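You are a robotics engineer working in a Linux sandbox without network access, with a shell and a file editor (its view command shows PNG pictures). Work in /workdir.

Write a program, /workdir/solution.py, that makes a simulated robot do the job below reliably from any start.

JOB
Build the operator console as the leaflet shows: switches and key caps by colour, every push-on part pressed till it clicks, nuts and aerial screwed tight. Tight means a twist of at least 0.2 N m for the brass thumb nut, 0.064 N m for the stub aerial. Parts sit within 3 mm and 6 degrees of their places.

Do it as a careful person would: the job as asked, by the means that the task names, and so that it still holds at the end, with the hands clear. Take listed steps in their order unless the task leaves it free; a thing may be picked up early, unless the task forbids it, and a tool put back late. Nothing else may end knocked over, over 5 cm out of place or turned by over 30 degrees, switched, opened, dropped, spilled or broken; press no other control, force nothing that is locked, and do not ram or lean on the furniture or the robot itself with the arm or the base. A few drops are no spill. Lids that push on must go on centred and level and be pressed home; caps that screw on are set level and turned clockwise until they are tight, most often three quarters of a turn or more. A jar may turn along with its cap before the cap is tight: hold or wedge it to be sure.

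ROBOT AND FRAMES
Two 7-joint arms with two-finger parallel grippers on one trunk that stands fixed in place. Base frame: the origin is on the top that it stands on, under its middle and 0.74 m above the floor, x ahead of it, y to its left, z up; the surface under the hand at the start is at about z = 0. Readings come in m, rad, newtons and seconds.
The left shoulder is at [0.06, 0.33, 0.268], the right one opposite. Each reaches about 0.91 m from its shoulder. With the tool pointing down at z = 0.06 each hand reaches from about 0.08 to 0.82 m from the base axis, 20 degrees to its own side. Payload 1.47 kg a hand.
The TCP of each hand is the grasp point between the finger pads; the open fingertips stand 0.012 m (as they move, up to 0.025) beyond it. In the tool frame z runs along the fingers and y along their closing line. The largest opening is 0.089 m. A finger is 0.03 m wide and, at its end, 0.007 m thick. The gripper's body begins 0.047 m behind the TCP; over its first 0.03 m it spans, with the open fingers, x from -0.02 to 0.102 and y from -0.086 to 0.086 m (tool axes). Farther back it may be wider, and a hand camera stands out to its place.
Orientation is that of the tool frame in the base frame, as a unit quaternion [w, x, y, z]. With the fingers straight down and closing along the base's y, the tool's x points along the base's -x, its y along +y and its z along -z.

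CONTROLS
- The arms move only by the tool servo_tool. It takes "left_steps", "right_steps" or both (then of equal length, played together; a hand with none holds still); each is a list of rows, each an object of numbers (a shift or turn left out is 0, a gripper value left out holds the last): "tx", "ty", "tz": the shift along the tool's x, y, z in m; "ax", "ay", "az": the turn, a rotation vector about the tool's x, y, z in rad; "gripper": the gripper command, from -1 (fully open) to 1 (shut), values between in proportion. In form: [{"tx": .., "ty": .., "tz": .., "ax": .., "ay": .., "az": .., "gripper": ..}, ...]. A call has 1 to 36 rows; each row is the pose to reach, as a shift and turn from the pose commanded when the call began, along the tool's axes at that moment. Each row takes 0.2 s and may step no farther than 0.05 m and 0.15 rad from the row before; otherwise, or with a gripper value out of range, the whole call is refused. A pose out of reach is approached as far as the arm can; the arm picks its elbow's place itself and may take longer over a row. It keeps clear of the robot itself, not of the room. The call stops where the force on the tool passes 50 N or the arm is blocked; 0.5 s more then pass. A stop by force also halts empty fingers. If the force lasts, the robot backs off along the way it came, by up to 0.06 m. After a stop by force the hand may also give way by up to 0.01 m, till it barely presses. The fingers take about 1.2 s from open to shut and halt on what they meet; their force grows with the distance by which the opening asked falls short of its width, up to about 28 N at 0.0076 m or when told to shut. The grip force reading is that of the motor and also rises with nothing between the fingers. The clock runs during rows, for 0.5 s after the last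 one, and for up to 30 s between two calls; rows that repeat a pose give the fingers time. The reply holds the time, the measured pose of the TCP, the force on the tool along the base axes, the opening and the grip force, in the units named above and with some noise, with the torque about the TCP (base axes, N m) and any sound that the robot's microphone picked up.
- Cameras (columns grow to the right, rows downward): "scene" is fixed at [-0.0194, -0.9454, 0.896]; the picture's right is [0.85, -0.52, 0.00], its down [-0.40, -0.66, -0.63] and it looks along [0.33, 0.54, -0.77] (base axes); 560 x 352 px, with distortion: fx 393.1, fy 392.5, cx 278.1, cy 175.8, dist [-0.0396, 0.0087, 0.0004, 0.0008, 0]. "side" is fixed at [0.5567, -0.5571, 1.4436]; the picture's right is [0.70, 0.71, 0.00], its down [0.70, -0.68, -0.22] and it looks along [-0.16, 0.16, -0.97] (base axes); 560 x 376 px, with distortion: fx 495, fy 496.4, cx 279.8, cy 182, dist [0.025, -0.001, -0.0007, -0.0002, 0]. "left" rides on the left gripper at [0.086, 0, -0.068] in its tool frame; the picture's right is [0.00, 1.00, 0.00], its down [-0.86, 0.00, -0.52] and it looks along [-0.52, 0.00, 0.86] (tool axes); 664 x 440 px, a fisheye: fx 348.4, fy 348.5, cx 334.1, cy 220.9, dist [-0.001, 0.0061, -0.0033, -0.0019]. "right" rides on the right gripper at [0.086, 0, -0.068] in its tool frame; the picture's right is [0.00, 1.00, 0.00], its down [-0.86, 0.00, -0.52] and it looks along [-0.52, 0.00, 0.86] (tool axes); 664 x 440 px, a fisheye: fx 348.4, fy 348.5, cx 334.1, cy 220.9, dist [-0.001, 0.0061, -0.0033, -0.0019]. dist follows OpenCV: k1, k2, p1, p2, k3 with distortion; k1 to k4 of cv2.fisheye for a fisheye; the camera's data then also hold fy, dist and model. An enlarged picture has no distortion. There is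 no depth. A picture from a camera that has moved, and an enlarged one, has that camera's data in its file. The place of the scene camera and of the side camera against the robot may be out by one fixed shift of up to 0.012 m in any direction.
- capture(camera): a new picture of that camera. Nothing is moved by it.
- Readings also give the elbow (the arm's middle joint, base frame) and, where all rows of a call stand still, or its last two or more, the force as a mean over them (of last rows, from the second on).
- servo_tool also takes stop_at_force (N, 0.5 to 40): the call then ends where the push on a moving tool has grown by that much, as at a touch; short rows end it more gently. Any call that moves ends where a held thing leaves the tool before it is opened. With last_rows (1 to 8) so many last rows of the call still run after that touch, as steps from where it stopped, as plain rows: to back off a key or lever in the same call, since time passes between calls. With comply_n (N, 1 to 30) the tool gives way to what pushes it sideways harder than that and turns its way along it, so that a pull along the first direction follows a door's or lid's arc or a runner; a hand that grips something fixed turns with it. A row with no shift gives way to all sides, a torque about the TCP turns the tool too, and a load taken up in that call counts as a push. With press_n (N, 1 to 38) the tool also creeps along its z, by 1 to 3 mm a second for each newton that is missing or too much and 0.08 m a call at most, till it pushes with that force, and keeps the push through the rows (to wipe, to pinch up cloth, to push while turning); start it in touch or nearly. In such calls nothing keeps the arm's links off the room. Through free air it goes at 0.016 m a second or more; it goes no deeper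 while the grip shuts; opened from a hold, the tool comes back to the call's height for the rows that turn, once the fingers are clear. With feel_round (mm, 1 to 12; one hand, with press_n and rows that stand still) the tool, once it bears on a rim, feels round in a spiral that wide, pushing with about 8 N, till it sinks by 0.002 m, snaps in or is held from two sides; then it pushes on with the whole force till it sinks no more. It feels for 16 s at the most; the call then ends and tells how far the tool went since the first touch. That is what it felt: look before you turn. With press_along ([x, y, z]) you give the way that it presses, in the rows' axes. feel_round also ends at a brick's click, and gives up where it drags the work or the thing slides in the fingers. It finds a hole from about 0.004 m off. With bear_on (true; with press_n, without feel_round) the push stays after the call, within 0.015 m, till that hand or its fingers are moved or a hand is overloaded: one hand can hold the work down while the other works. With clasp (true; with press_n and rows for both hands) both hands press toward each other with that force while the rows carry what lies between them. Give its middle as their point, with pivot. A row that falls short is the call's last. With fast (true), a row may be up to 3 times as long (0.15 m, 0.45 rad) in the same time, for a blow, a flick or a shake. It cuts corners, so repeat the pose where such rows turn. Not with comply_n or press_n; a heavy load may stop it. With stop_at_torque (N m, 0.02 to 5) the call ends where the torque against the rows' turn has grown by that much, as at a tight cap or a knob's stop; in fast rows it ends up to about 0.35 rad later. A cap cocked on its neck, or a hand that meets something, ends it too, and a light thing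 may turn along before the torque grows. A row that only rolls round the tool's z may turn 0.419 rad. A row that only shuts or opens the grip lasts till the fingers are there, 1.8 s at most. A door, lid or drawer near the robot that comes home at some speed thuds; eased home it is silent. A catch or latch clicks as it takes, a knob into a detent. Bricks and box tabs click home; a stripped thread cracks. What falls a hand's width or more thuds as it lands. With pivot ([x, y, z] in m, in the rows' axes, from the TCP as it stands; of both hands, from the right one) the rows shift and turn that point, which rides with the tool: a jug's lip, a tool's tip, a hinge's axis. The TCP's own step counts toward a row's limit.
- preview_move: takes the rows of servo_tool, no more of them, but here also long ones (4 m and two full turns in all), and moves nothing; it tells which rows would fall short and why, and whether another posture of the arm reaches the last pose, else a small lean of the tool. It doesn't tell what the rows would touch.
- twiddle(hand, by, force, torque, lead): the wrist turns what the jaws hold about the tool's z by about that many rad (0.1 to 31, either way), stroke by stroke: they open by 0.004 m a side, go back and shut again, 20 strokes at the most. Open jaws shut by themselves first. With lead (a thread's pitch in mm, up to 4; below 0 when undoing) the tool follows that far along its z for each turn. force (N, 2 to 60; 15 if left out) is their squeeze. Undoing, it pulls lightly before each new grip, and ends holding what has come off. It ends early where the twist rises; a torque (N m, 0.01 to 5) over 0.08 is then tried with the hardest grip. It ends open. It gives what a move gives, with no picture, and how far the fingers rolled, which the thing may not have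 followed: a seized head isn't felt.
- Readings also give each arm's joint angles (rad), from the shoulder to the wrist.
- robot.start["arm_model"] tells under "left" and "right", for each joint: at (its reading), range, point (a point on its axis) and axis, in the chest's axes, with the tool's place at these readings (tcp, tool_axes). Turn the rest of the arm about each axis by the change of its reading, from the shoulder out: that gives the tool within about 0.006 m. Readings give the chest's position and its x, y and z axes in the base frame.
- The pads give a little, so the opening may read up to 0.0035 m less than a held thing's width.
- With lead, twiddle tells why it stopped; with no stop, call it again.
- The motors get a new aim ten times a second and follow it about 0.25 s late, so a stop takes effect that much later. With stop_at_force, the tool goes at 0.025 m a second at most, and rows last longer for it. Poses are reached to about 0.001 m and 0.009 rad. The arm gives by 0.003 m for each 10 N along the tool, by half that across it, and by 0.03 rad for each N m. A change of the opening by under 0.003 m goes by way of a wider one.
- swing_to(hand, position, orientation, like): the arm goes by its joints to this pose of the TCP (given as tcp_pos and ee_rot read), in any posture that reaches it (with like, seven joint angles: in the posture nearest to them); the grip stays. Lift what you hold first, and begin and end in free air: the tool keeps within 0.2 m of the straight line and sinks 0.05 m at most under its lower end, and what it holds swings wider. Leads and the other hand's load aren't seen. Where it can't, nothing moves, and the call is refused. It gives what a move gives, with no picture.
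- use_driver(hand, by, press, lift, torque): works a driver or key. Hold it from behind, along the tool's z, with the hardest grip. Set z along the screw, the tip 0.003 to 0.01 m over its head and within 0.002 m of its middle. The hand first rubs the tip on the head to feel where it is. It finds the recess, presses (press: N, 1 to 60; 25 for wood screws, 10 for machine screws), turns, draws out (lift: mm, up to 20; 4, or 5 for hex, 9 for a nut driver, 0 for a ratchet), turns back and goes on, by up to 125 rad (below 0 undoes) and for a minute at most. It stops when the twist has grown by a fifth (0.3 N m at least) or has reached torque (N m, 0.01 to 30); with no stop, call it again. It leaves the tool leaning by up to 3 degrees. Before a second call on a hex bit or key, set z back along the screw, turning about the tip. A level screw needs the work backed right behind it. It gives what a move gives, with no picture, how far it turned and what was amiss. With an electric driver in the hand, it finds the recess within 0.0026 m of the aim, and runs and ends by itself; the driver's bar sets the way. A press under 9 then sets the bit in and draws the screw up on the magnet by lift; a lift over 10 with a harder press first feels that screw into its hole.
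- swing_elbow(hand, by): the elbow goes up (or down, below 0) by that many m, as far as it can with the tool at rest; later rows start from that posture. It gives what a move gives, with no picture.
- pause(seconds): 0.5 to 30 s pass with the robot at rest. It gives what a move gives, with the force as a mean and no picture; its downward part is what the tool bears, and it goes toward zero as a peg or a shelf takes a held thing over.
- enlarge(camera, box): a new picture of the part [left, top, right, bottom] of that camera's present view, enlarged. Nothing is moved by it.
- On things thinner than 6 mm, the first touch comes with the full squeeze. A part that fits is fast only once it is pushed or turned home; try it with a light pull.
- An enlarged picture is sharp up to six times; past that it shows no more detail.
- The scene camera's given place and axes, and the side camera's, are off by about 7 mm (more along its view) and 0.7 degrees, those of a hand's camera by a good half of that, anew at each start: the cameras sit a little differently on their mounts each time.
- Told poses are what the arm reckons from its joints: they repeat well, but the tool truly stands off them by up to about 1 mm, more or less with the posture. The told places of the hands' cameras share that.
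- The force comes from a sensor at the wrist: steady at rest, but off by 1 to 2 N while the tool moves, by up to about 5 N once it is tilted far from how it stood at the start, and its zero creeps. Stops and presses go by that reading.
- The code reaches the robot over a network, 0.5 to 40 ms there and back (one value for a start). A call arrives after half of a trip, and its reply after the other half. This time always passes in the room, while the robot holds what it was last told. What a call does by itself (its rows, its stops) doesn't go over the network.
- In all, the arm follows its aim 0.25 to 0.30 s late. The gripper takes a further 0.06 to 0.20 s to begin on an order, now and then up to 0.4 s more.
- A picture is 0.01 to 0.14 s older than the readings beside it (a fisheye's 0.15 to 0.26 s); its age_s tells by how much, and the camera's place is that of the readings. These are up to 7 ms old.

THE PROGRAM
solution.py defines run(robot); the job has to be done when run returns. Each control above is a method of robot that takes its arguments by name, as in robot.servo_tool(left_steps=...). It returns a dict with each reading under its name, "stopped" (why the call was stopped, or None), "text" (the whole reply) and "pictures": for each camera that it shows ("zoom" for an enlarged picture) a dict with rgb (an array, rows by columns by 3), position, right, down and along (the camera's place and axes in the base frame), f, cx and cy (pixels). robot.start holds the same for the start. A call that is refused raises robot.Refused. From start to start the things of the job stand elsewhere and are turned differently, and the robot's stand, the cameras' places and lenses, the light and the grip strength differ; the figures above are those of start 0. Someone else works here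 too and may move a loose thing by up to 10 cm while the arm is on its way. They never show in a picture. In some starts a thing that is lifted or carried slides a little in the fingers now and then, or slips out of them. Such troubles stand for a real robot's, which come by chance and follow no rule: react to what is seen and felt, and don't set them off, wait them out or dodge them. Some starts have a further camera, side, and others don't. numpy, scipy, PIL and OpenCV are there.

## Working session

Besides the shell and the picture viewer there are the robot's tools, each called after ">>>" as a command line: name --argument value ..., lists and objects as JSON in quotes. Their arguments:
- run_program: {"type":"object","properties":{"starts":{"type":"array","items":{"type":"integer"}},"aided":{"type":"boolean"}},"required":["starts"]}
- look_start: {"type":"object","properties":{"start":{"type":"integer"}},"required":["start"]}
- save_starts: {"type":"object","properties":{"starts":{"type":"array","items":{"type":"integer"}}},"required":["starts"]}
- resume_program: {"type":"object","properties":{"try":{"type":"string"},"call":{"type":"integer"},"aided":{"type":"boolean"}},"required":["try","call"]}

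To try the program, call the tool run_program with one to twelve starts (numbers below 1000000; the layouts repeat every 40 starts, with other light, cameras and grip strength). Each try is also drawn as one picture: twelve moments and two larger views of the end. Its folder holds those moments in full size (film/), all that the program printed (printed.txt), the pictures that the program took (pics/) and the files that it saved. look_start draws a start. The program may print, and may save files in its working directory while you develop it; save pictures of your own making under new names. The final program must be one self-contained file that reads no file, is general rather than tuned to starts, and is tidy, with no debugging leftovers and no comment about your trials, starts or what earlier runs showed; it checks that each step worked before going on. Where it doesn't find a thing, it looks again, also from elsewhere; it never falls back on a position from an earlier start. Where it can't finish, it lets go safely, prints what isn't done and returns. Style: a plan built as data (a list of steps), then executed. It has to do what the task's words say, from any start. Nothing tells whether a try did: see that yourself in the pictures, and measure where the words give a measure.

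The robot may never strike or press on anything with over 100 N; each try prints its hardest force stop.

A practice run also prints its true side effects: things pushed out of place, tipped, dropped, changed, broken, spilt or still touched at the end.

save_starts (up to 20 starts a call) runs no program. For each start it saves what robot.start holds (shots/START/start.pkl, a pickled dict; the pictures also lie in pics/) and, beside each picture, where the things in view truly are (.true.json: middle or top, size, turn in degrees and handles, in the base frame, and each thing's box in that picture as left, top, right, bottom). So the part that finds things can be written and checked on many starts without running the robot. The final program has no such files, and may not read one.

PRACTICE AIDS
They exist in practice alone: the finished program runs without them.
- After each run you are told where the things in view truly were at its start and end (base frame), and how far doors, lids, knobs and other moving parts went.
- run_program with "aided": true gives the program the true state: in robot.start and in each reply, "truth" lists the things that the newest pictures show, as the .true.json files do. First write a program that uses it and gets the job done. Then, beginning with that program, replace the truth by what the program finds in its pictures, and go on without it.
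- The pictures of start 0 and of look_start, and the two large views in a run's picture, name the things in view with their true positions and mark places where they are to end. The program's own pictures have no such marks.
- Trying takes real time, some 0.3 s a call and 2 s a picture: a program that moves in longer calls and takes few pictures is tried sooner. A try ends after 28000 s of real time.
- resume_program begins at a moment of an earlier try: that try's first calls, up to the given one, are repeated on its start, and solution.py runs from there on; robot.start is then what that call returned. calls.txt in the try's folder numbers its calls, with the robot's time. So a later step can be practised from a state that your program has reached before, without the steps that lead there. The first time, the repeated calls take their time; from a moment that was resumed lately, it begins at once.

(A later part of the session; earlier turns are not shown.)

```bash
cd /workdir; ls; ls src dev tmp | head -100; wc -l src/*; cat dev/build.sh
```

```text
__pycache__
dev
pics
runs
shots
solution.py
src
start0
tmp
dev:
__pycache__
ba.py
build.sh
cam.py
exp.py
geo1.py
geo2.py
geo3.py
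grid.py
hook1.py
lg.sh
list.py
load.py
main.py
mock.py
models.py
mont.py
mosaic.py
mot.py
obs.py
par.sh
refine.py
show.py
sub.py
t1.py
t_big.py
t_cal.py
t_close.py
t_col.py
t_comb.py
t_leaf.py
t_leaf0.py
t_leaf2.py
t_patch.py
t_q.py
t_rel.py
t_scan.py
t_shape.py
t_shape2.py
t_small.py
t_v.py
truth.py
view.py
vis.py

src:
a_shapes.py
b_vision.py
c_hand.py
d_bench.py
e_job.py
z_debug.py
z_exp.py

tmp:
a.png
a.txt
b.png
b.txt
bench0.pkl
bench1.pkl
bench10.pkl
bench12.pkl
bench16.pkl
bench17.pkl
bench18.pkl
bench2.pkl
bench26.pkl
bench3.pkl
bench34.pkl
bench35.pkl
bench8.pkl
bench9.pkl
c.png
c1.txt
c2.txt
comb2.png
comb3.png
fit1.pkl
m_right_0.png
m_right_12.png
m_right_24.png
m_right_36.png
m_scene_0.png
m_scene_12.png
m_scene_24.png
m_scene_36.png
m_side_0.png
m_side_12.png
m_side_24.png
m_side_36.png
mock
o0.png
o20.png
obs.pkl
ref_aerial.png
ref_battery.png
ref_board.png
ref_cap.png
  294 src/a_shapes.py
  301 src/b_vision.py
  280 src/c_hand.py
  180 src/d_bench.py
  635 src/e_job.py
   74 src/z_debug.py
   81 src/z_exp.py
 1845 total
#!/bin/bash
cd /workdir; cat src/[a-z]_*.py > solution.py; python3 -m py_compile solution.py && echo built $(wc -l < solution.py)
```

```bash
cd /workdir; cat src/a_shapes.py
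```

```text
"""Builds the operator console.

The hand cameras survey the bench, and every part is recognised and measured by matching a
simple solid model of it to the pictures. PLAN lists the leaflet's steps; each is carried out
by the hand that reaches best, and is checked by sight, touch and sound before the next one.
Lengths are in metres, except in the tables of shapes and steps, which are in millimetres.
"""
import re
from contextlib import suppress
from copy import copy
from dataclasses import dataclass
from itertools import islice

import cv2
import numpy as np
from numpy.linalg import inv, norm
from scipy.spatial.transform import Rotation

MM = 0.001
QUARTER = np.pi / 2


# ------------------------------------------------------------------------------ geometry

def wrap(angle):
    return (angle + np.pi) % (2 * np.pi) - np.pi


def nudge(step):
    """The transform of a shift and a rotation vector."""
    out = np.eye(4)
    out[:3, 3] = step[:3]
    out[:3, :3] = Rotation.from_rotvec(step[3:]).as_matrix()
    return out


def step_of(transform):
    return np.r_[transform[:3, 3], Rotation.from_matrix(transform[:3, :3]).as_rotvec()]


def pose(x, y, z=0.0, yaw=0.0):
    return nudge(np.array([x, y, z, 0, 0, yaw]))


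def yaw_of(transform):
    return np.arctan2(transform[1, 0], transform[0, 0])


def apply(transform, points):
    return np.asarray(points) @ transform[:3, :3].T + transform[:3, 3]


class Solid:
    """An upright box (size is a pair) or cylinder (size is a diameter), given in mm.

    It may be bored through, taper to another size at its top, and lean along y.
    """

    def __init__(self, colour, heights, size, at=(0, 0), bore=None, top=None, lean=0):
        self.colour = colour
        self.round = np.ndim(size) == 0
        self.low = np.array([*at, heights[0]]) * MM
        self.high = np.array([at[0], at[1] + lean, heights[1]]) * MM
        walls = [(size, size if top is None else top)] + ([] if bore is None else [(bore, bore)])
        self.walls = [np.array([np.ones(2) * end for end in wall]) * MM / 2 for wall in walls]
        self.faces = [self.planes(wall) for wall in self.walls]
        self.bounds = self.planes([self.walls[0].max(0)] * 2)
        self.frame, self.top = np.eye(4), self.high[2]

    def turned(self, frame):
        """A copy of the solid in another attitude."""
        other = copy(self)
        other.bounds, *other.faces = (
            (normals @ frame[:3, :3].T, offsets - normals @ inv(frame)[:3, 3])
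            for normals, offsets in [self.bounds, *self.faces])
        other.frame = frame
        other.top = other.outline(np.zeros(3), MM)[0][:, 2].max()
        return other

    def planes(self, wall):
        sides = 20 if self.round else 4
        angle = np.arange(sides) * 2 * np.pi / sides
        out = np.c_[np.cos(angle), np.sin(angle)]
        low, high = (out @ end[:2] + (half[0] if self.round else np.abs(out) @ half)
                     for end, half in zip((self.low, self.high), wall))
        slope = (low - high) / (self.high[2] - self.low[2])
        normals = np.vstack([[0, 0, 1], [0, 0, -1], np.c_[out, slope]])
        offsets = np.r_[self.high[2], -self.low[2], low + slope * self.low[2]]
        length = norm(normals, axis=1)
        return normals / length[:, None], offsets / length

    def depth(self, eye, rays):
        """How far along each ray the solid begins; infinite where the ray misses it."""
        spans = []
        for normals, offsets in self.faces:
            rate = normals @ rays.T + 1e-15
            cut = (offsets - normals @ eye)[:, None] / rate
            spans.append((np.where(rate < 0, cut, -np.inf).max(0),
                          np.where(rate > 0, cut, np.inf).min(0)))
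        enter, leave = spans[0]
        for into, out in spans[1:]:
            enter = np.where((into <= enter + 1e-9) & (out > enter), out + 1e-9, enter)
        return np.where((enter < leave) & (enter > 0), enter, np.inf)

    def shades(self, points):
        """The colours of points on the solid, which are lighter where it faces up."""
        normals, offsets = self.faces[0]
        upward = (normals[:, 2:] * (normals @ points.T - offsets[:, None] > -1e-6)).max(0)
        dim = 0.4 if self.colour in ('steel', 'brass') else 0.55
        return np.outer(dim + (1 - dim) * upward ** 3, COLOURS[self.colour])

    def distance(self, points):
        """At least how far each point is from the solid; below zero inside it."""
        bounds, outer, *bore = (normals @ points.T - offsets[:, None]
                                for normals, offsets in [self.bounds, *self.faces])
        return np.max([bounds.max(0), outer.max(0), *(-wall[2:].max(0) for wall in bore)], 0)

    def outline(self, eye, gap):
        """Points along the edges and silhouette lines, with the lines' directions."""
        points, directions, lines = [], [], []
        for low, high in self.walls:
            if self.round:
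                count = int(np.clip(2 * np.pi * low[0] / gap, 16, 60))
                angle = np.arange(count) * 2 * np.pi / count
                out = np.c_[np.cos(angle), np.sin(angle), 0 * angle]
                points += [self.low + out * low[0], self.high + out * high[0]]
                directions += [np.cross([0, 0, 1], out)] * 2
                to_eye = apply(inv(self.frame), eye) - self.low
                radius = low[0] + (high[0] - low[0]) * to_eye[2] / (self.high[2] - self.low[2])
                if norm(to_eye[:2]) > abs(radius):
                    spread = np.arccos(radius / norm(to_eye[:2]))
                    for turn in np.arctan2(to_eye[1], to_eye[0]) + np.array([spread, -spread]):
                        out = np.array([np.cos(turn), np.sin(turn), 0])
                        lines.append((self.low + out * low[0], self.high + out * high[0]))
            else:
                signs = np.array([[1, 1, 0], [-1, 1, 0], [-1, -1, 0], [1, -1, 0]])
                foot, head = self.low + signs * [*low, 0], self.high + signs * [*high, 0]
                for i in range(4):
                    lines += [(foot[i], foot[i - 1]), (head[i], head[i - 1]), (foot[i], head[i])]
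        for start, end in lines:
            length = norm(end - start)
            count = int(min(length / gap, 40))
            if count > 1:
                points.append(np.linspace(start, end, count + 2)[1:-1])
                directions.append(np.tile((end - start) / length, (count, 1)))
        return apply(self.frame, np.vstack(points)), np.vstack(directions) @ self.frame[:3, :3].T


def cast(scene, eye, rays):
    """The depth and the colour that each ray meets in a scene, a list of (solids, pose)."""
    nearest, colours = np.full(len(rays), np.inf), np.ones((len(rays), 3))
    for solids, place in scene:
        start, ways = apply(inv(place), eye), rays @ place[:3, :3]
        for solid in solids:
            depth = solid.depth(start, ways)
            hit = depth < nearest
            if hit.any():
                nearest[hit] = depth[hit]
                colours[hit] = solid.shades(start + ways[hit] * depth[hit, None])
    return nearest, colours


# ------------------------------------------------------------------------------ the kit

# Colours as multiples of the bench's grey.
COLOURS = dict(
    black=(.25, .23, .23), grey=(1, .96, .96), steel=(1.2, 1.12, 1.08), white=(1.85, 1.8, 1.7),
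    cream=(1.55, 1.43, 1.3), pcb=(.38, .68, .44), lcd=(.8, .9, .7), shade=(.75, .75, .75),
    red=(1.4, .25, .2), blue=(.25, .58, 1.25), yellow=(1.7, 1.25, .12), green=(.22, .9, .44),
    orange=(1.7, .69, .2), brass=(1.22, .78, .14), felt=(1.5, 1.55, .15))
KEYS = dict(red=64, blue=34, yellow=4, green=-26)


def mark(colour, height, size, at=(0, 0)):
    return Solid(colour, (height - .01, height + .02), size, at)


def chamfered(colour, heights, size, at=(0, 0), chamfer=1):
    low, high = heights
    return [Solid(colour, (low, high - chamfer), size, at),
            Solid(colour, (high - chamfer, high), size, at, top=size - 2 * chamfer)]


@dataclass
class Kind:
    solids: list
    turns: int = 0          # yaws in which it looks the same; 0 if it is round
    widths: tuple = ()      # between jaws that close along its y and, if they may, its x
    tips: float = 0         # height of the fingertips over its foot
    hold: tuple = (0, 0)    # where the jaws take it
    large: bool = False
    tipped: str = ''        # what a toppled part becomes when it is tipped over towards its x

    def __post_init__(self):
        self.widths, self.tips = np.array(self.widths, ndmin=1) * MM, self.tips * MM
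        self.hold = np.array([*self.hold, 0]) * MM
        self.points = np.vstack([solid.outline(np.zeros(3), MM)[0] for solid in self.solids])
        self.size = np.ptp(self.points, axis=0)

    def toppled(self, quarters, tipped):
        """The kind as it lies when it has fallen backwards by so many quarter turns."""
        frame = nudge(np.array([0, 0, 0, 0, -quarters * QUARTER, 0]))
        points = apply(frame, self.points)
        size = np.ptp(points, axis=0)
        frame[:3, 3] = -points.min(0) - size * [0.5, 0.5, 0]
        return Kind([solid.turned(frame) for solid in self.solids], self.turns if quarters == 2 else 1,
                    size[1::-1] / MM, size[2] / MM / 2 - 3, tipped=tipped)


KINDS = {
    'shell': Kind([
        Solid('black', (3, 30.7), (259.8, 159.8), bore=(252.3, 152.3)),
        Solid('grey', (3, 8.6), (252.3, 152.3)),
        Solid('black', (8.6, 12.8), (56.5, 38.5), (0, 47), bore=(51.7, 33.7)),
        Solid('black', (3, 22), (20.8, 20.8), (60, 94)),
        *chamfered('brass', (22, 28.3), 5.8, (60, 94)),
        *(Solid('black', (8.6, 13.9), 27.1, (x, 47), bore=20.6) for x in (-68, 68)),
        *(Solid('grey', (8.6, 30.7), 14.1, (x, 30)) for x in (-112, 112)),
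        *(solid for x in (-112, 112) for solid in chamfered('grey', (30.7, 42.7), 8.4, (x, 30))),
        *(solid for x in (-89, 89) for solid in chamfered('grey', (8.6, 21), 6, (x, -56)))],
        1, large=True),
    'board': Kind([
        Solid('pcb', (0, 3), (199.7, 79.6)),
        Solid('steel', (3, 16.3), (31.9, 19.8), (0, 19)),
        Solid('black', (3, 6.6), (34.1, 34.1), (-72, 4), bore=(29.2, 29.2)),
        Solid('cream', (3, 6.6), (25.2, 25.2), (68, 24), bore=(20.4, 20.4)),
        *(Solid(colour, (3, 6.6), (21.1, 21.1), (x, -18), bore=(16.3, 16.3))
          for colour, x in KEYS.items())], 1, 20, 6, (0, 19), True),
    'plate': Kind([
        Solid('cream', (0, 3), (260, 160)),
        Solid('black', (3, 17.4), (56.6, 27.2), (0, 6)),
        mark('lcd', 17.4, (48.2, 18.2), (0, 6)),
        mark('shade', 3, 22.1, (-72, -22)),
        mark('shade', 3, 14.1, (68, -2)),
        *(mark('shade', 3, 10.1, (x, 30)) for x in (-112, 112)),
        *(mark('shade', 3, 13.1, (x, -44)) for x in KEYS.values())], 1, 28, 6, (0, 6), True),
    'leaflet': Kind([Solid('white', (0, 258), (422, 194), top=(422, 44), lean=75)], 1, large=True),
    'ball': Kind([Solid('shade', (0, 25), 70, top=92), Solid('felt', (25, 58), 66, top=56),
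                  Solid('felt', (58, 74), 56, top=20)], large=True),
    'clutter': Kind([Solid('shade', (0, 40), 36)]),
    'motor': Kind([*chamfered('steel', (0, 18.6), 19.8, chamfer=0.85), Solid('brass', (18.6, 21.1), 12)],
                  0, 20, 7),
    'battery': Kind([Solid('blue', (0, 19.3), (31.2, 49.6)), mark('white', 19.3, (22.2, 40.1))],
                    2, (50, 32), 6.5),
    'encoder': Kind([Solid('cream', (0, 15.5), (19, 19)), *chamfered('steel', (15.5, 32.9), 6)],
                    4, (19, 19), 6),
    'joystick': Kind([Solid('black', (0, 15.6), (27.7, 27.7)), Solid('steel', (15.6, 16.9), 22.2, top=7.9),
                      *chamfered('steel', (16.9, 35.7), 7.9)], 4, (28, 28), 6),
    'nut': Kind([Solid('brass', (0, 5), 18), Solid('brass', (5, 16.1), 25), mark('black', 16.1, 8.7)],
                0, 25.6, 5),
    'knob': Kind(chamfered('orange', (0, 16.3), 28, chamfer=0.85), 0, 28, 4),
    'grip': Kind([Solid('black', (0, 14), 17.8), Solid('black', (14, 16.3), 17.8, top=25),
                  Solid('black', (16.3, 30.8), 25), Solid('black', (30.8, 35.1), 25, top=21.1)], 0, 25, 16),
    'aerial': Kind([Solid('black', (0, 17), 18.5), Solid('black', (17, 45), 15.8, top=14.2),
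                    Solid('black', (45, 49.4), 14.2, top=11)], 0, 18, 18),
    **{f'{colour} switch': Kind([Solid(colour, (0, 15.4), (14.9, 14.9)), *chamfered('white', (15.4, 30.8), 6)],
                                4, (15, 15), 6) for colour in KEYS},
    **{f'{colour} cap': Kind([Solid(colour, (0, 10.8), 20), Solid(colour, (10.8, 13), 20, top=18.2)],
                             0, 20, 3) for colour in KEYS},
}
SMALL_PARTS = [name for name, kind in KINDS.items() if kind.tips and not kind.large]
KINDS.update({f'lying {name}': KINDS[name].toppled(1, name) for name in SMALL_PARTS})
KINDS.update({f'upturned {name}': KINDS[name].toppled(2, f'lying {name}') for name in SMALL_PARTS})


def attitudes(part):
    return [part, f'lying {part}', f'upturned {part}']


@dataclass(eq=False)
class Thing:
    name: str
    place: np.ndarray
    score: float = 1.0
    stray: bool = False     # it has fallen or was tipped, so it may be any way up

    @property
    def kind(self):
        return KINDS[self.name]

    @property
    def part(self):
        """Its name, whichever way up it is."""
        return self.name.split(maxsplit=1)[1] if self.kind.tipped else self.name

    @property
    def body(self):
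        return self.kind.solids, self.place

    @property
    def middle(self):
        return self.place[:3, 3]
```

```bash
cd /workdir; cat src/c_hand.py
```

```text
# ------------------------------------------------------------------------------ the hands
# A stance is (x, y, z, heading, pitch) of the TCP. At pitch 0 the fingers point straight down;
# they close across the heading, and the camera looks along it.

WIDEST = 0.0887
FINGER_HALF = 0.0155    # half the width of a finger
SHOULDER_HEIGHT, UPPER_ARM, FOREARM = 0.268, 0.298, 0.351
ARM_GIVE = 0.0003       # metres for each newton along the tool
LOOK_ANGLE = 0.36       # between the fingers and the middle of the camera's free view


class Mishap(Exception):
    """Something did not go as it should; the step is tried again."""


class Loss(Mishap):
    """A part is no longer where it was."""

    def __init__(self, thing):
        super().__init__(f'the {thing.part} is no longer where it was')
        self.thing = thing


class Impasse(Exception):
    """The job cannot be carried on."""


def tools_at(stances):
    stances = np.atleast_2d(stances)
    tools = np.tile(np.eye(4), (len(stances), 1, 1))
    tools[:, :3, :3] = Rotation.from_euler('ZY', stances[:, 3:] + [0, np.pi]).as_matrix()
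    tools[:, :3, 3] = stances[:, :3]
    return tools


def tool_at(stance):
    return tools_at(stance)[0]


def stance_of(tool):
    heading = np.arctan2(-tool[0, 1], tool[1, 1])
    lean = tool[:2, 2] @ [np.cos(heading), np.sin(heading)]
    return np.r_[tool[:3, 3], heading, np.arctan2(-lean, -tool[2, 2])]


def raised(stance, by):
    return stance + [0, 0, by, 0, 0]


def vantage(point, distance, heading, pitch):
    """The stance from which the camera has the point in the middle of its free view."""
    tool = tool_at([0, 0, 0, heading, pitch])
    sight = tool[:3, :3] @ [-np.sin(LOOK_ANGLE), 0, np.cos(LOOK_ANGLE)]
    return np.r_[point - distance * sight - apply(tool, Lens.NOMINAL[:3, 3]), heading, pitch]


def hand_spheres(opening):
    """Spheres (x, y, z, radius, in the tool frame) that cover the gripper and its camera."""
    tip, half = fingertip_reach(opening) / MM, opening / MM / 2
    finger = [(x, half + 3.6, tip - back, 3.7) for x in (-12, -6, 0, 6, 12) for back in (3.6, 11)]
    finger += [(x, half + 6.5, tip - back, 6.5) for x in (-9, 0, 9) for back in (22, 33)]
    finger += [(0, half + 14, tip - 52, 15), (0, half + 27, tip - 76, 16)]
    finger += [(0, 26, z, 28) for z in (-72, -105, -135)]
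    body = [(0, 0, -72, 28), (0, 0, -150, 42), (0, 0, -185, 52), (0, 0, -245, 45),
            (-36, 0, -100, 29), (92, 0, -83, 21), (60, 0, -105, 12)]
    return np.vstack([finger, np.multiply(finger, [1, -1, 1, 1]), body]) * MM


def load_spheres(name, held):
    """Spheres (in the tool frame) that cover a held part."""
    kind = KINDS[name]
    half = kind.size[:2] / 2
    radius = 0.006 if kind.large else norm(half) if kind.turns else half[0]
    points = [(0, 0, radius)]
    if kind.large:
        points = [(x, y, 0.003) for x in np.linspace(-half[0], half[0], 15)
                  for y in np.linspace(-half[1], half[1], 9)]
    return np.c_[apply(held, points), np.full(len(points), radius)]


class Hand:
    """One arm with its gripper and camera."""

    def __init__(self, robot, name):
        self.robot, self.name, self.reading = robot, name, robot.start
        self.side = 1 if name == 'left' else -1
        self.shoulder = np.array([0.06, 0.33 * self.side])
        self.lens = Lens()
        self.fisheye = robot.capture(camera=name)['pictures'][name]
        self.aim = self.tool
        self.load = None        # the held part, with its pose in the tool frame
        self.span = 0.0         # the opening with which it was taken
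        self.clicked = False
        outward = 1.2 * self.side
        self.rest = np.r_[self.shoulder + 0.3 * np.array([np.cos(outward), np.sin(outward)]),
                          0.36, outward + np.pi, 0]

    def read(self, key):
        return np.array(self.reading[f'{self.name}_{key}'])

    @property
    def tool(self):
        tool = pose(*self.read('tcp_pos'))
        tool[:3, :3] = Rotation.from_quat(np.roll(self.read('ee_rot'), -1)).as_matrix()
        return tool

    @property
    def stance(self):
        return stance_of(self.aim)

    @property
    def opening(self):
        return float(self.read('gripper_width'))

    @property
    def resting(self):
        return norm(self.aim[:3, 3] - self.rest[:3]) < 0.02

    @property
    def contorted(self):
        """Whether the upper arm has rolled too far for the elbow to be swung back."""
        return abs(self.read('joint angles')[2]) > QUARTER

    @property
    def miss(self):
        """How far the tool is from where it was sent."""
        return step_of(inv(self.aim) @ self.tool)

    def bearing(self, places):
        offset = np.asarray(places)[..., :2] - self.shoulder
        return np.arctan2(offset[..., 1], offset[..., 0])

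    def twist(self, stances):
        """About how far the last joint is from the middle of its range."""
        return wrap(stances[..., 3] - self.bearing(stances) - np.pi)

    def wrists(self, tools):
        """Where the forearm ends, from the shoulder, for each pose of the tool."""
        heads = tools[:, :3] @ [0, 0, -0.25, 1] - [*self.shoulder, SHOULDER_HEIGHT]
        inward = np.cross(np.cross([0, 0, 1], heads), tools[:, :3, 2])
        return heads + 0.076 * inward / norm(inward, axis=1, keepdims=True)

    def reach_to_spare(self, stances):
        """How far the worst of the stances is from stretching or folding the arm fully."""
        span = norm(self.wrists(tools_at(stances)), axis=1)
        if np.abs(self.twist(np.atleast_2d(stances))).max() > 2.75:
            return -1.0
        return min(span.min() - 0.104, 0.64 - span.max())

    def spheres(self, stances, opening, load):
        """For each stance the centres, and the radii, of spheres that cover forearm, hand and load."""
        tools, local = tools_at(stances), hand_spheres(opening)
        if load:
            local = np.vstack([local, load_spheres(load.name, load.place)])
        centres = np.einsum('sij,kj->ski', tools[:, :3, :3], local[:, :3]) + tools[:, None, :3, 3]
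        wrists = self.wrists(tools)
        span = norm(wrists, axis=1, keepdims=True)
        along = (UPPER_ARM ** 2 - FOREARM ** 2 + span ** 2) / (2 * span)
        upward = [0, 0, 1] - wrists * wrists[:, 2:] / span ** 2
        upward *= np.sqrt(np.maximum(UPPER_ARM ** 2 - along ** 2, 0)) / norm(upward, axis=1, keepdims=True)
        forearms = np.linspace(wrists, wrists * along / span + upward, 7, axis=1)[:, :4]
        return (np.hstack([centres, forearms + [*self.shoulder, SHOULDER_HEIGHT]]),
                np.r_[local[:, 3], 0.055, 0.048, 0.048, 0.048])

    def between(self, stances, shift=0.04, turn=0.13):
        """Stances along straight lines through the given ones, never past the wrist's stop."""
        path = [stances[0]]
        for goal in stances[1:]:
            start = path[-1]
            swept = wrap(self.bearing(goal) - self.bearing(start)) + self.twist(goal) - self.twist(start)
            change = np.r_[goal[:3] - start[:3], swept, goal[4] - start[4]]
            count = int(max(norm(change[:3]) / shift, norm(change[3:]) / turn)) + 1
            path += [start + change * (i + 1) / count for i in range(count)]
        return np.array(path[1:])

    def rows(self, path):
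        names = 'tx', 'ty', 'tz', 'ax', 'ay', 'az'
        return [dict(zip(names, step_of(inv(self.aim) @ tool).tolist())) for tool in tools_at(path)]

    def can_follow(self, stances):
        path = self.between([self.stance, *stances], 0.15, 0.5)
        preview = self.robot.preview_move(**{f'{self.name}_steps': self.rows(path[:36])})
        return 'fall short' not in preview['text']

    def servo(self, rows, **options):
        self.reading = self.robot.servo_tool(**{f'{self.name}_steps': rows}, **options)
        self.clicked |= bool(re.search(r'^heard.*(snap|click)', self.reading['text'], re.MULTILINE))
        if self.load and self.opening < 0.7 * self.span:
            lost, self.aim = Thing(self.load.name, self.tool @ self.load.place), self.tool
            self.let_go(self.span - self.opening + 0.006)
            raise Loss(lost)

    def follow(self, stances, shift=0.04, **options):
        """Moves through the stances; returns False if something stopped the hand."""
        path = self.between([self.stance, *stances], shift)
        for part in np.array_split(path, len(path) // 20 + 1):
            self.servo(self.rows([*part, part[-1]]), **options)
            self.aim = tool_at(part[-1])
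            if not self.reading['stopped'] and norm(self.miss[:3]) > 0.0012:
                self.servo([{}])
            if self.reading['stopped'] or norm(self.miss[:3]) > 0.005:
                self.aim = self.tool
                return False
            # Rows count from the commanded pose, which the arm misses by a little each time.
            self.aim = self.aim @ nudge(0.3 * self.miss)
        return True

    def move(self, *stances, **options):
        if not self.follow(stances, **options):
            raise Mishap(f'the {self.name} hand was stopped on its way')

    def settle(self, stance):
        """Moves to the stance, and makes up for what the arm misses it by."""
        for _ in range(4):
            self.move(stance, shift=0.01)
            self.aim = self.tool
            if norm(self.aim[:2, 3] - stance[:2]) < 0.0003:
                break

    def swing(self, stance):
        """Goes by the joints, into the arm's usual posture."""
        posture = [-self.side * self.bearing(stance), 0, 0, 1.9, 0, 1.3, self.side * self.twist(stance)]
        turn = Rotation.from_matrix(tool_at(stance)[:3, :3])
        self.reading = self.robot.swing_to(hand=self.name, position=stance[:3].tolist(),
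                                           orientation=np.roll(turn.as_quat(), 1).tolist(),
                                           like=[float(angle) for angle in posture])
        self.aim = self.tool

    def lift_elbow(self):
        """Keeps the elbow from drifting out of the arm's usual posture."""
        if abs(self.read('joint angles')[2]) > 0.4 and not self.contorted:
            with suppress(self.robot.Refused):
                self.reading = self.robot.swing_elbow(hand=self.name, by=0.3)
                self.aim = self.tool

    def set_jaws(self, opening):
        self.servo([dict(gripper=float(np.clip(1 - 2 * opening / WIDEST, -1, 1)))])

    def let_go(self, play):
        self.load = None
        self.set_jaws(self.opening + play)

    def press(self, force, **options):
        """Pushes straight down with the force, till there is a click or the hand sinks no more."""
        for _ in range(4):
            height = self.tool[2, 3]
            down = (self.aim[:3, :3].T @ [0, 0, -1]).tolist()
            self.servo([{}] * 6, press_n=force, press_along=down, **options)
            self.aim = pose(0, 0, -ARM_GIVE * max(self.read('ft_force')[2], 0)) @ self.tool
            if options or self.clicked or height - self.tool[2, 3] < 0.0008:
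                break

    def ease_off(self):
        self.follow([stance_of(self.tool)])

    def turn(self, angle, lead, torque):
        """Screws by strokes; returns how far the fingers rolled and whether the torque was reached."""
        self.reading = self.robot.twiddle(hand=self.name, by=angle, force=15, torque=torque, lead=lead)
        self.aim = self.tool
        rolled = re.search(r'fingers rolled: (-?[\d.]+)', self.reading['text'])
        return abs(float(rolled[1])) if rolled else 0.0, 'torque' in (self.reading['stopped'] or '')

    def look(self, point, radius):
        """An enlarged picture of what lies within the radius of the point."""
        self.reading = self.robot.pause(seconds=0.5)
        x, y, z = apply(inv(self.tool @ self.lens.mount), point)
        focal, aside = self.fisheye['f'], np.hypot(x, y) + 1e-9
        middle = focal * np.arctan2(aside, z) * np.array([x, y]) / aside
        middle += self.fisheye['cx'], self.fisheye['cy']
        half, size = min(focal * np.arctan2(radius, norm([x, y, z])), 185), self.fisheye['rgb'].shape[1::-1]
        middle = np.clip(middle, half, np.array(size) - half)
        box = np.r_[middle - half, middle + half].astype(int).tolist()
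        picture = self.robot.enlarge(camera=self.name, box=box)['pictures']['zoom']
        # The camera's axes are told more finely than the tool's.
        axes = np.c_[picture['right'], picture['down'], picture['along']] @ Lens.NOMINAL[:3, :3].T
        tool = self.tool
        tool[:3, :3] = Rotation.from_matrix(axes).as_matrix()
        return View(picture, tool, self.opening, self.lens)
```

```bash
cd /workdir; cat src/b_vision.py
```

```text
# ------------------------------------------------------------------------------ vision

# How far the pose of a thing that stands on the bench may be off: x, y, z and three turns.
ON_BENCH = [0.01, 0.01, 1e-5, 1e-5, 1e-5, 0.15]
ASKEW = [0.01, 0.01, 0.02, 0.15, 0.15, 0.15]


def fingertip_reach(opening):
    """How far the fingertips stand beyond the TCP; the fingers swing on 55 mm links."""
    return np.sqrt(0.055 ** 2 - ((opening - 0.018) / 2) ** 2) - 0.030


def finger_solids(opening):
    tip, half = fingertip_reach(opening) / MM, opening / MM / 2
    return [Solid('black', (tip - back, tip - front), (31, thick), (0, side * (half + thick / 2)))
            for side in (1, -1) for front, back, thick in ((0, 16, 7.5), (16, 45, 16))]


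class View:
    """An enlarged picture of a hand camera, with the camera's place corrected by its mount."""

    def __init__(self, picture, tool, opening, lens):
        self.image = cv2.GaussianBlur(picture['rgb'].astype(np.float32), (0, 0), 0.8)
        self.focal, self.centre = picture['f'], np.array([picture['cx'], picture['cy']])
        self.lens, self.tool = lens, tool
        self.fingers = finger_solids(opening), tool

    @property
    def camera(self):
        return self.tool @ self.lens.mount

    @property
    def eye(self):
        return self.camera[:3, 3]

    def pixels(self, points):
        local = apply(inv(self.camera), points)
        return local[..., :2] / np.maximum(local[..., 2:], 1e-3) * self.focal + self.centre

    def rays(self, pixels):
        return np.c_[(pixels - self.centre) / self.focal, np.ones(len(pixels))] @ self.camera[:3, :3].T

    def colours(self, pixels):
        pixels = pixels.astype(np.float32)
        return cv2.remap(self.image, pixels[..., 0], pixels[..., 1], cv2.INTER_LINEAR,
                         borderMode=cv2.BORDER_REPLICATE) / self.lens.grey

    def frames(self, pixels, border=5):
        return ((pixels > border) & (pixels < np.array(self.image.shape[1::-1]) - border)).all(1)

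    def sees(self, points, screens=(), border=5):
        """Which of the points lie in the picture, hidden by neither fingers nor screens."""
        inside = self.frames(self.pixels(points), border)
        inside[inside] = cast([self.fingers, *screens], self.eye, points[inside] - self.eye)[0] > 1
        return inside


class Lens:
    """What is known of a hand camera: its place on the tool and how it sees the bench's grey."""
    TILT = np.radians(31.15)
    NOMINAL = np.array([[0, -np.cos(TILT), -np.sin(TILT), 0.0866], [1, 0, 0, 0],
                        [0, -np.sin(TILT), np.cos(TILT), -0.0684], [0, 0, 0, 1]])

    def __init__(self):
        self.mount = self.NOMINAL
        self.grey = np.full(3, 100.0)


def features(colours):
    """Lightness and two hue channels; a change of light mostly just shifts the first."""
    red, green, blue = np.moveaxis(np.asarray(colours), -1, 0)
    total = red + green + blue + 0.4
    return np.stack([np.log(total), 3 * (red - green) / total, 3 * (green - blue) / total],
                    -1).astype(np.float32)


def grid(middle, half, pitch, height=0.0):
    """A level square of points about a middle."""
    offsets = np.arange(-round(half / pitch), round(half / pitch) + 1) * pitch
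    x, y = np.meshgrid(middle[0] + offsets, middle[1] + offsets, indexing='ij')
    return np.stack([x, y, 0 * x + height], -1)


def render(scene, eye, points, rim):
    """The features that a scene shows on a grid of points, and a mask that ends a rim past it."""
    rays, pitch = points.reshape(-1, 3) - eye, norm(points[0, 1] - points[0, 0])
    depth, colours = cast(scene, eye, rays)
    heights = np.maximum(eye[2] + rays[:, 2] * depth, 0).reshape(points.shape[:2])
    sunk = np.maximum(cv2.GaussianBlur(heights, (0, 0), 0.005 / pitch) - heights, 0)
    shadow = 1 - 0.45 * np.tanh(sunk / 0.004)
    picture = cv2.GaussianBlur(colours.reshape(points.shape) * shadow[..., None], (0, 0), 0.7)
    away = cv2.distanceTransform((heights == 0).astype(np.uint8), cv2.DIST_L2, 3) * pitch
    return features(picture), (away <= rim).astype(np.float32)


def likeness(seen, pattern, mask):
    """How well the pattern agrees with what is seen, for each shift: 1 is perfect."""
    def gather(image, kernel):
        return cv2.matchTemplate(image, kernel, cv2.TM_CCORR)

    count, weight = mask.sum(), mask[..., None]
    pattern = (pattern - (pattern * weight).sum((0, 1)) / count) * weight
    spread = gather((seen ** 2).sum(-1), mask)
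    spread -= sum(gather(channel, mask) ** 2 for channel in cv2.split(seen)) / count
    return 2 * gather(seen, pattern) / (spread + (pattern ** 2).sum())


def resemblance(view, spot, name, slack=0.0):
    """The pose near a spot in which a small part best explains the picture."""
    kind, pitch, height = KINDS[name], 0.00125, spot[2] + 0.015
    half = kind.widths.max() / 2
    slack = round(max(slack, half + 0.005) / pitch)
    points = grid(spot, half + 0.02, pitch, height)
    wider = grid(spot, (len(points) // 2 + slack) * pitch, pitch, height)
    seen, best = features(view.colours(view.pixels(wider))), Thing(name, pose(*spot), 0)
    for yaw in np.arange(0, 2 * np.pi / kind.turns - 0.01, np.pi / 10) if kind.turns else [0]:
        scores = likeness(seen, *render([(kind.solids, pose(*spot, yaw))], view.eye, points, 0.007))
        if scores.max() > best.score:
            shift = (np.array(np.unravel_index(scores.argmax(), scores.shape)) - slack) * pitch
            best = Thing(name, pose(*shift) @ pose(*spot, yaw), float(scores.max()))
        if scores.max() < 0.25 and kind.turns > 1:
            break
    return best


def recognise(view, spot, screens, names=SMALL_PARTS):
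    """The small part whose colours and edges agree best with the picture near a spot."""
    found = sorted((resemblance(view, spot, name) for name in names), key=lambda t: -t.score)
    for rank, thing in enumerate(found):
        agreed = 0
        if rank < 3 and thing.score > max(0.27, found[0].score - 0.2):
            thing.place, agreed = align([view], [thing.body], ON_BENCH, 0.003, 0.0015, screens)
        thing.score *= agreed
    return max(found, key=lambda thing: thing.score)


def novelty(view, thing, scene):
    """How much of what the scene leaves unexplained in the picture is explained by the thing."""
    points = grid(thing.middle, 0.045, 0.00125, thing.middle[2] + 0.015)
    seen, mask = features(view.colours(view.pixels(points))), render([thing.body], view.eye, points, 0.007)[1]
    without, along = (max(likeness(seen, render(bodies, view.eye, points, 0)[0], mask).item(), 0)
                      for bodies in (scene, [*scene, thing.body]))
    return (along - without) / (1 - without)


def striking_spots(view, middle, half):
    """Places just over the bench that are more coloured, lighter or far darker than their surroundings."""
    points = grid(middle, half, 0.002, 0.015)
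    colours = view.colours(view.pixels(points))
    around = cv2.medianBlur(np.clip(colours * 100, 0, 255).astype(np.uint8), 45) / 100
    change = features(colours) - features(around)
    vivid = norm(change[..., 1:], axis=-1) + 1.5 * np.maximum(change[..., 0], 0)
    dark = 2 * np.maximum(-change[..., 0] - 0.55, 0)
    contrast = cv2.GaussianBlur(np.minimum(vivid + dark, 1), (0, 0), 3)
    return points[(contrast > 0.12) & (contrast == cv2.dilate(contrast, np.ones((13, 13))))]


def mosaic(views, middle, half, pitch, height):
    """The bench from straight above, each place taken from the view that was nearest over it."""
    points = grid(middle, half, pitch, height)
    colours, nearest = np.ones(points.shape, np.float32), np.full(points.shape[:2], np.inf)
    for view in views:
        away = norm(points - view.eye, axis=-1)
        use = view.sees(points.reshape(-1, 3)).reshape(away.shape) & (away < nearest)
        colours[use], nearest[use] = view.colours(view.pixels(points))[use], away[use]
    return points, cv2.GaussianBlur(features(colours), (0, 0), 1.0)


def guesses(name, points, seen, yaws, allowed, stress):
    """The likeliest distinct poses of a large thing in a mosaic, with the channels stressed."""
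    pitch = norm(points[0, 1] - points[0, 0])
    half = norm(KINDS[name].solids[0].walls[0][0]) + 0.025
    cells = grid((0, 0), half, pitch / 2)
    pattern, mask = render([(KINDS[name].solids, np.eye(4))], np.array([0, 0, 9.0]), cells, 0.02)
    radius, found = len(mask) // 4, []
    pattern = cv2.GaussianBlur(pattern, (0, 0), 2.5) * np.float32(stress)
    seen = np.pad(seen, [(radius, radius)] * 2 + [(0, 0)], mode='edge') * np.float32(stress)
    for yaw in yaws:
        turn = cv2.getRotationMatrix2D((len(mask) // 2,) * 2, np.degrees(yaw), 0.5)
        turn[:, 2] += radius - len(mask) // 2
        turned = (cv2.warpAffine(image, turn, (2 * radius + 1,) * 2) for image in (pattern, mask))
        scores = likeness(seen, *turned) * allowed
        spot = points.reshape(-1, 3)[scores.argmax()]
        found.append(Thing(name, pose(*spot, yaw), float(scores.max())))
    distinct = []
    for thing in sorted(found, key=lambda thing: -thing.score):
        steps = [step_of(inv(other.place) @ thing.place) for other in distinct]
        if all(norm(step[:2]) > 0.04 or abs(step[5]) > 0.4 for step in steps):
            distinct.append(thing)
    return distinct[:4]


def leaflet_pose(views, guess):
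    """The pose near the guess in which the leaflet's face has paper inside its outline and none outside."""
    up = np.array([0, 0.503, 0.864])
    rim = [([x, -0.097, 0], up) for x in np.linspace(-0.2, 0.2, 12)]
    rim += [([side * 0.211, -0.097, 0] + up * height, np.array([-side, 0, 0]))
            for side in (1, -1) for height in np.linspace(0.015, 0.15, 6)]
    probes = np.array([[point + side * depth * inward for point, inward in rim for depth in (0.003, 0.009, 0.027)]
                       for side in (1, -1)])
    papers = [cv2.morphologyEx(np.clip((view.image / view.lens.grey).mean(-1), 1.1, 1.6), cv2.MORPH_CLOSE,
                               np.ones((21, 21))) for view in views]
    for pitch, across in ((0.016, 0.016), (0.004, 0.012), (0.0015, 0.002)):
        places = np.array([guess @ pose(x * across, y * pitch, 0, turn * 3 * pitch)
                           for x in range(-9, 10) for y in range(-6, 7) for turn in range(-4, 5)])
        points = np.einsum('pij,skj->spki', places[:, :3, :3], probes) + places[:, None, :3, 3]
        scores = np.zeros(len(places))
        for view, paper in zip(views, papers):
            pixels = view.pixels(points).reshape(-1, 2)
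            shown = view.frames(pixels).reshape(points.shape[:3]).all(0)
            columns, rows = np.clip(pixels, 0, np.array(paper.shape[::-1]) - 1).astype(int).T
            scores += (np.subtract(*paper[rows, columns].reshape(points.shape[:3])) * shown).mean(1)
        guess = places[scores.argmax()]
    return guess


def expected_edges(view, bodies, others, gap):
    """Visible edge points of the bodies, with their pixels, normals and steps in colour."""
    points, directions = [], []
    for solids, place in bodies:
        for solid in solids:
            local, ways = solid.outline(apply(inv(place), view.eye), gap)
            points.append(apply(place, local))
            directions.append(ways @ place[:3, :3].T)
    points, directions = np.vstack(points), np.vstack(directions)
    pixels, depth = view.pixels(points), apply(inv(view.camera), points)[:, 2]
    along = (view.pixels(points + 1e-4 * directions) - pixels) * (depth / view.focal / 1e-4)[:, None]
    keep = view.frames(pixels) & (norm(along, axis=1) > 0.25)
    points, pixels, depth, along = points[keep], pixels[keep], depth[keep], along[keep]
    normals = along[:, ::-1] * [-1, 1] / norm(along, axis=1)[:, None]
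    aside = normals * (0.00025 * view.focal / depth)[:, None]
    sides = np.vstack([pixels - aside, pixels + aside])
    met, colours = cast([*bodies, *others, view.fingers], view.eye, view.rays(sides))
    colours[np.isinf(met)] = 0.75
    steps = np.subtract(*np.split(stress_hue(colours), 2)[::-1])
    keep = (np.abs(np.minimum(*np.split(met, 2)) - depth) < 0.004) & (norm(steps, axis=1) > 0.17)
    return points[keep], pixels[keep], normals[keep], steps[keep]


def stress_hue(colours):
    return colours - 0.6 * colours.mean(-1, keepdims=True)


def find_edges(view, pixels, normals, steps, reach):
    """How far along its normal each edge truly lies (in pixels), and whether it was seen."""
    offsets = np.arange(-np.ceil(reach) - 2, np.ceil(reach) + 3)
    lines = pixels[:, None] + offsets[:, None] * normals[:, None]
    along = normals[:, None, ::-1] * [1.5, -1.5]
    profile = stress_hue(sum(view.colours(lines + side * along) for side in (-1, 0, 1)) / 3)
    slope = np.einsum('nkc,nc->nk', profile[:, 2:] - profile[:, :-2], steps)
    slope /= 2 * (steps ** 2).sum(1)[:, None]
    before, middle, after = slope[:, :-2], slope[:, 1:-1], slope[:, 2:]
    peaks = middle * (middle >= before) * (middle > after) * (middle > 0.04)
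    best = (peaks * np.exp(-0.5 * (offsets[2:-2] / reach) ** 2)).argmax(1)
    at = np.arange(len(best)), best
    between = (before - after)[at] / np.minimum(2 * (before + after - 2 * middle)[at], -1e-9)
    return offsets[2:-2][best] + np.clip(between, -0.5, 0.5), peaks[at] > 0


def align(views, bodies, spread, reach, gap, others=(), mount_spread=None):
    """Fits the bodies, as one rigid whole, to the edges in the views.

    The spreads tell how far the first body's pose (and the camera's mount, which is then
    corrected too) may be off. Returns its pose and the share of edges that agree.
    """
    anchor, agreed = bodies[0][1], 0.0
    bodies = [(solids, inv(anchor) @ place) for solids, place in bodies]
    prior = np.r_[spread, np.full(6, 1e-7) if mount_spread is None else mount_spread] ** -2.0
    total = np.zeros(12)
    for span in np.geomspace(reach, 0.0006, 5):
        placed, rows = [(solids, anchor @ place) for solids, place in bodies], []
        for view in views:
            points, pixels, normals, steps = expected_edges(view, placed, others, gap)
            if len(points) == 0:
                continue
            seen = apply(inv(view.camera), points)
            scale = view.focal / seen[:, 2]
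            window = max(1.5, span * np.median(scale))
            offsets, found = find_edges(view, pixels, normals, steps, window)
            pull = np.c_[normals, -(normals * seen[:, :2]).sum(1) / seen[:, 2]] * scale[:, None]
            drag = pull @ view.camera[:3, :3].T @ anchor[:3, :3]
            rows.append(np.c_[drag, np.cross(apply(inv(anchor), points), drag), -pull,
                              -np.cross(seen, pull), offsets, found, 0 * offsets + window,
                              min(1, 100 / len(points)) / (1 + (0.0002 * scale) ** 2)])
        if not rows:
            return anchor, 0.0
        rates, (offsets, found, window, trust) = np.vstack(rows)[:, :12], np.vstack(rows)[:, 12:].T
        change = np.zeros(12)
        for narrowing in np.arange(1.5, 6):
            error = (offsets - rates @ change) / np.maximum(0.6, window / narrowing)
            weights = trust * found / (1 + error ** 2) ** 2
            change = np.linalg.solve(rates.T @ (rates * weights[:, None]) + np.diag(prior),
                                     rates.T @ (weights * offsets) - prior * total)
        total += change
        anchor = anchor @ nudge(change[:6])
        if mount_spread is not None:
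            views[0].lens.mount = views[0].lens.mount @ nudge(change[6:])
        agreed = np.mean(found * (np.abs(offsets - rates @ change) < np.maximum(1.5, 0.8 * window)))
    return anchor, agreed
```

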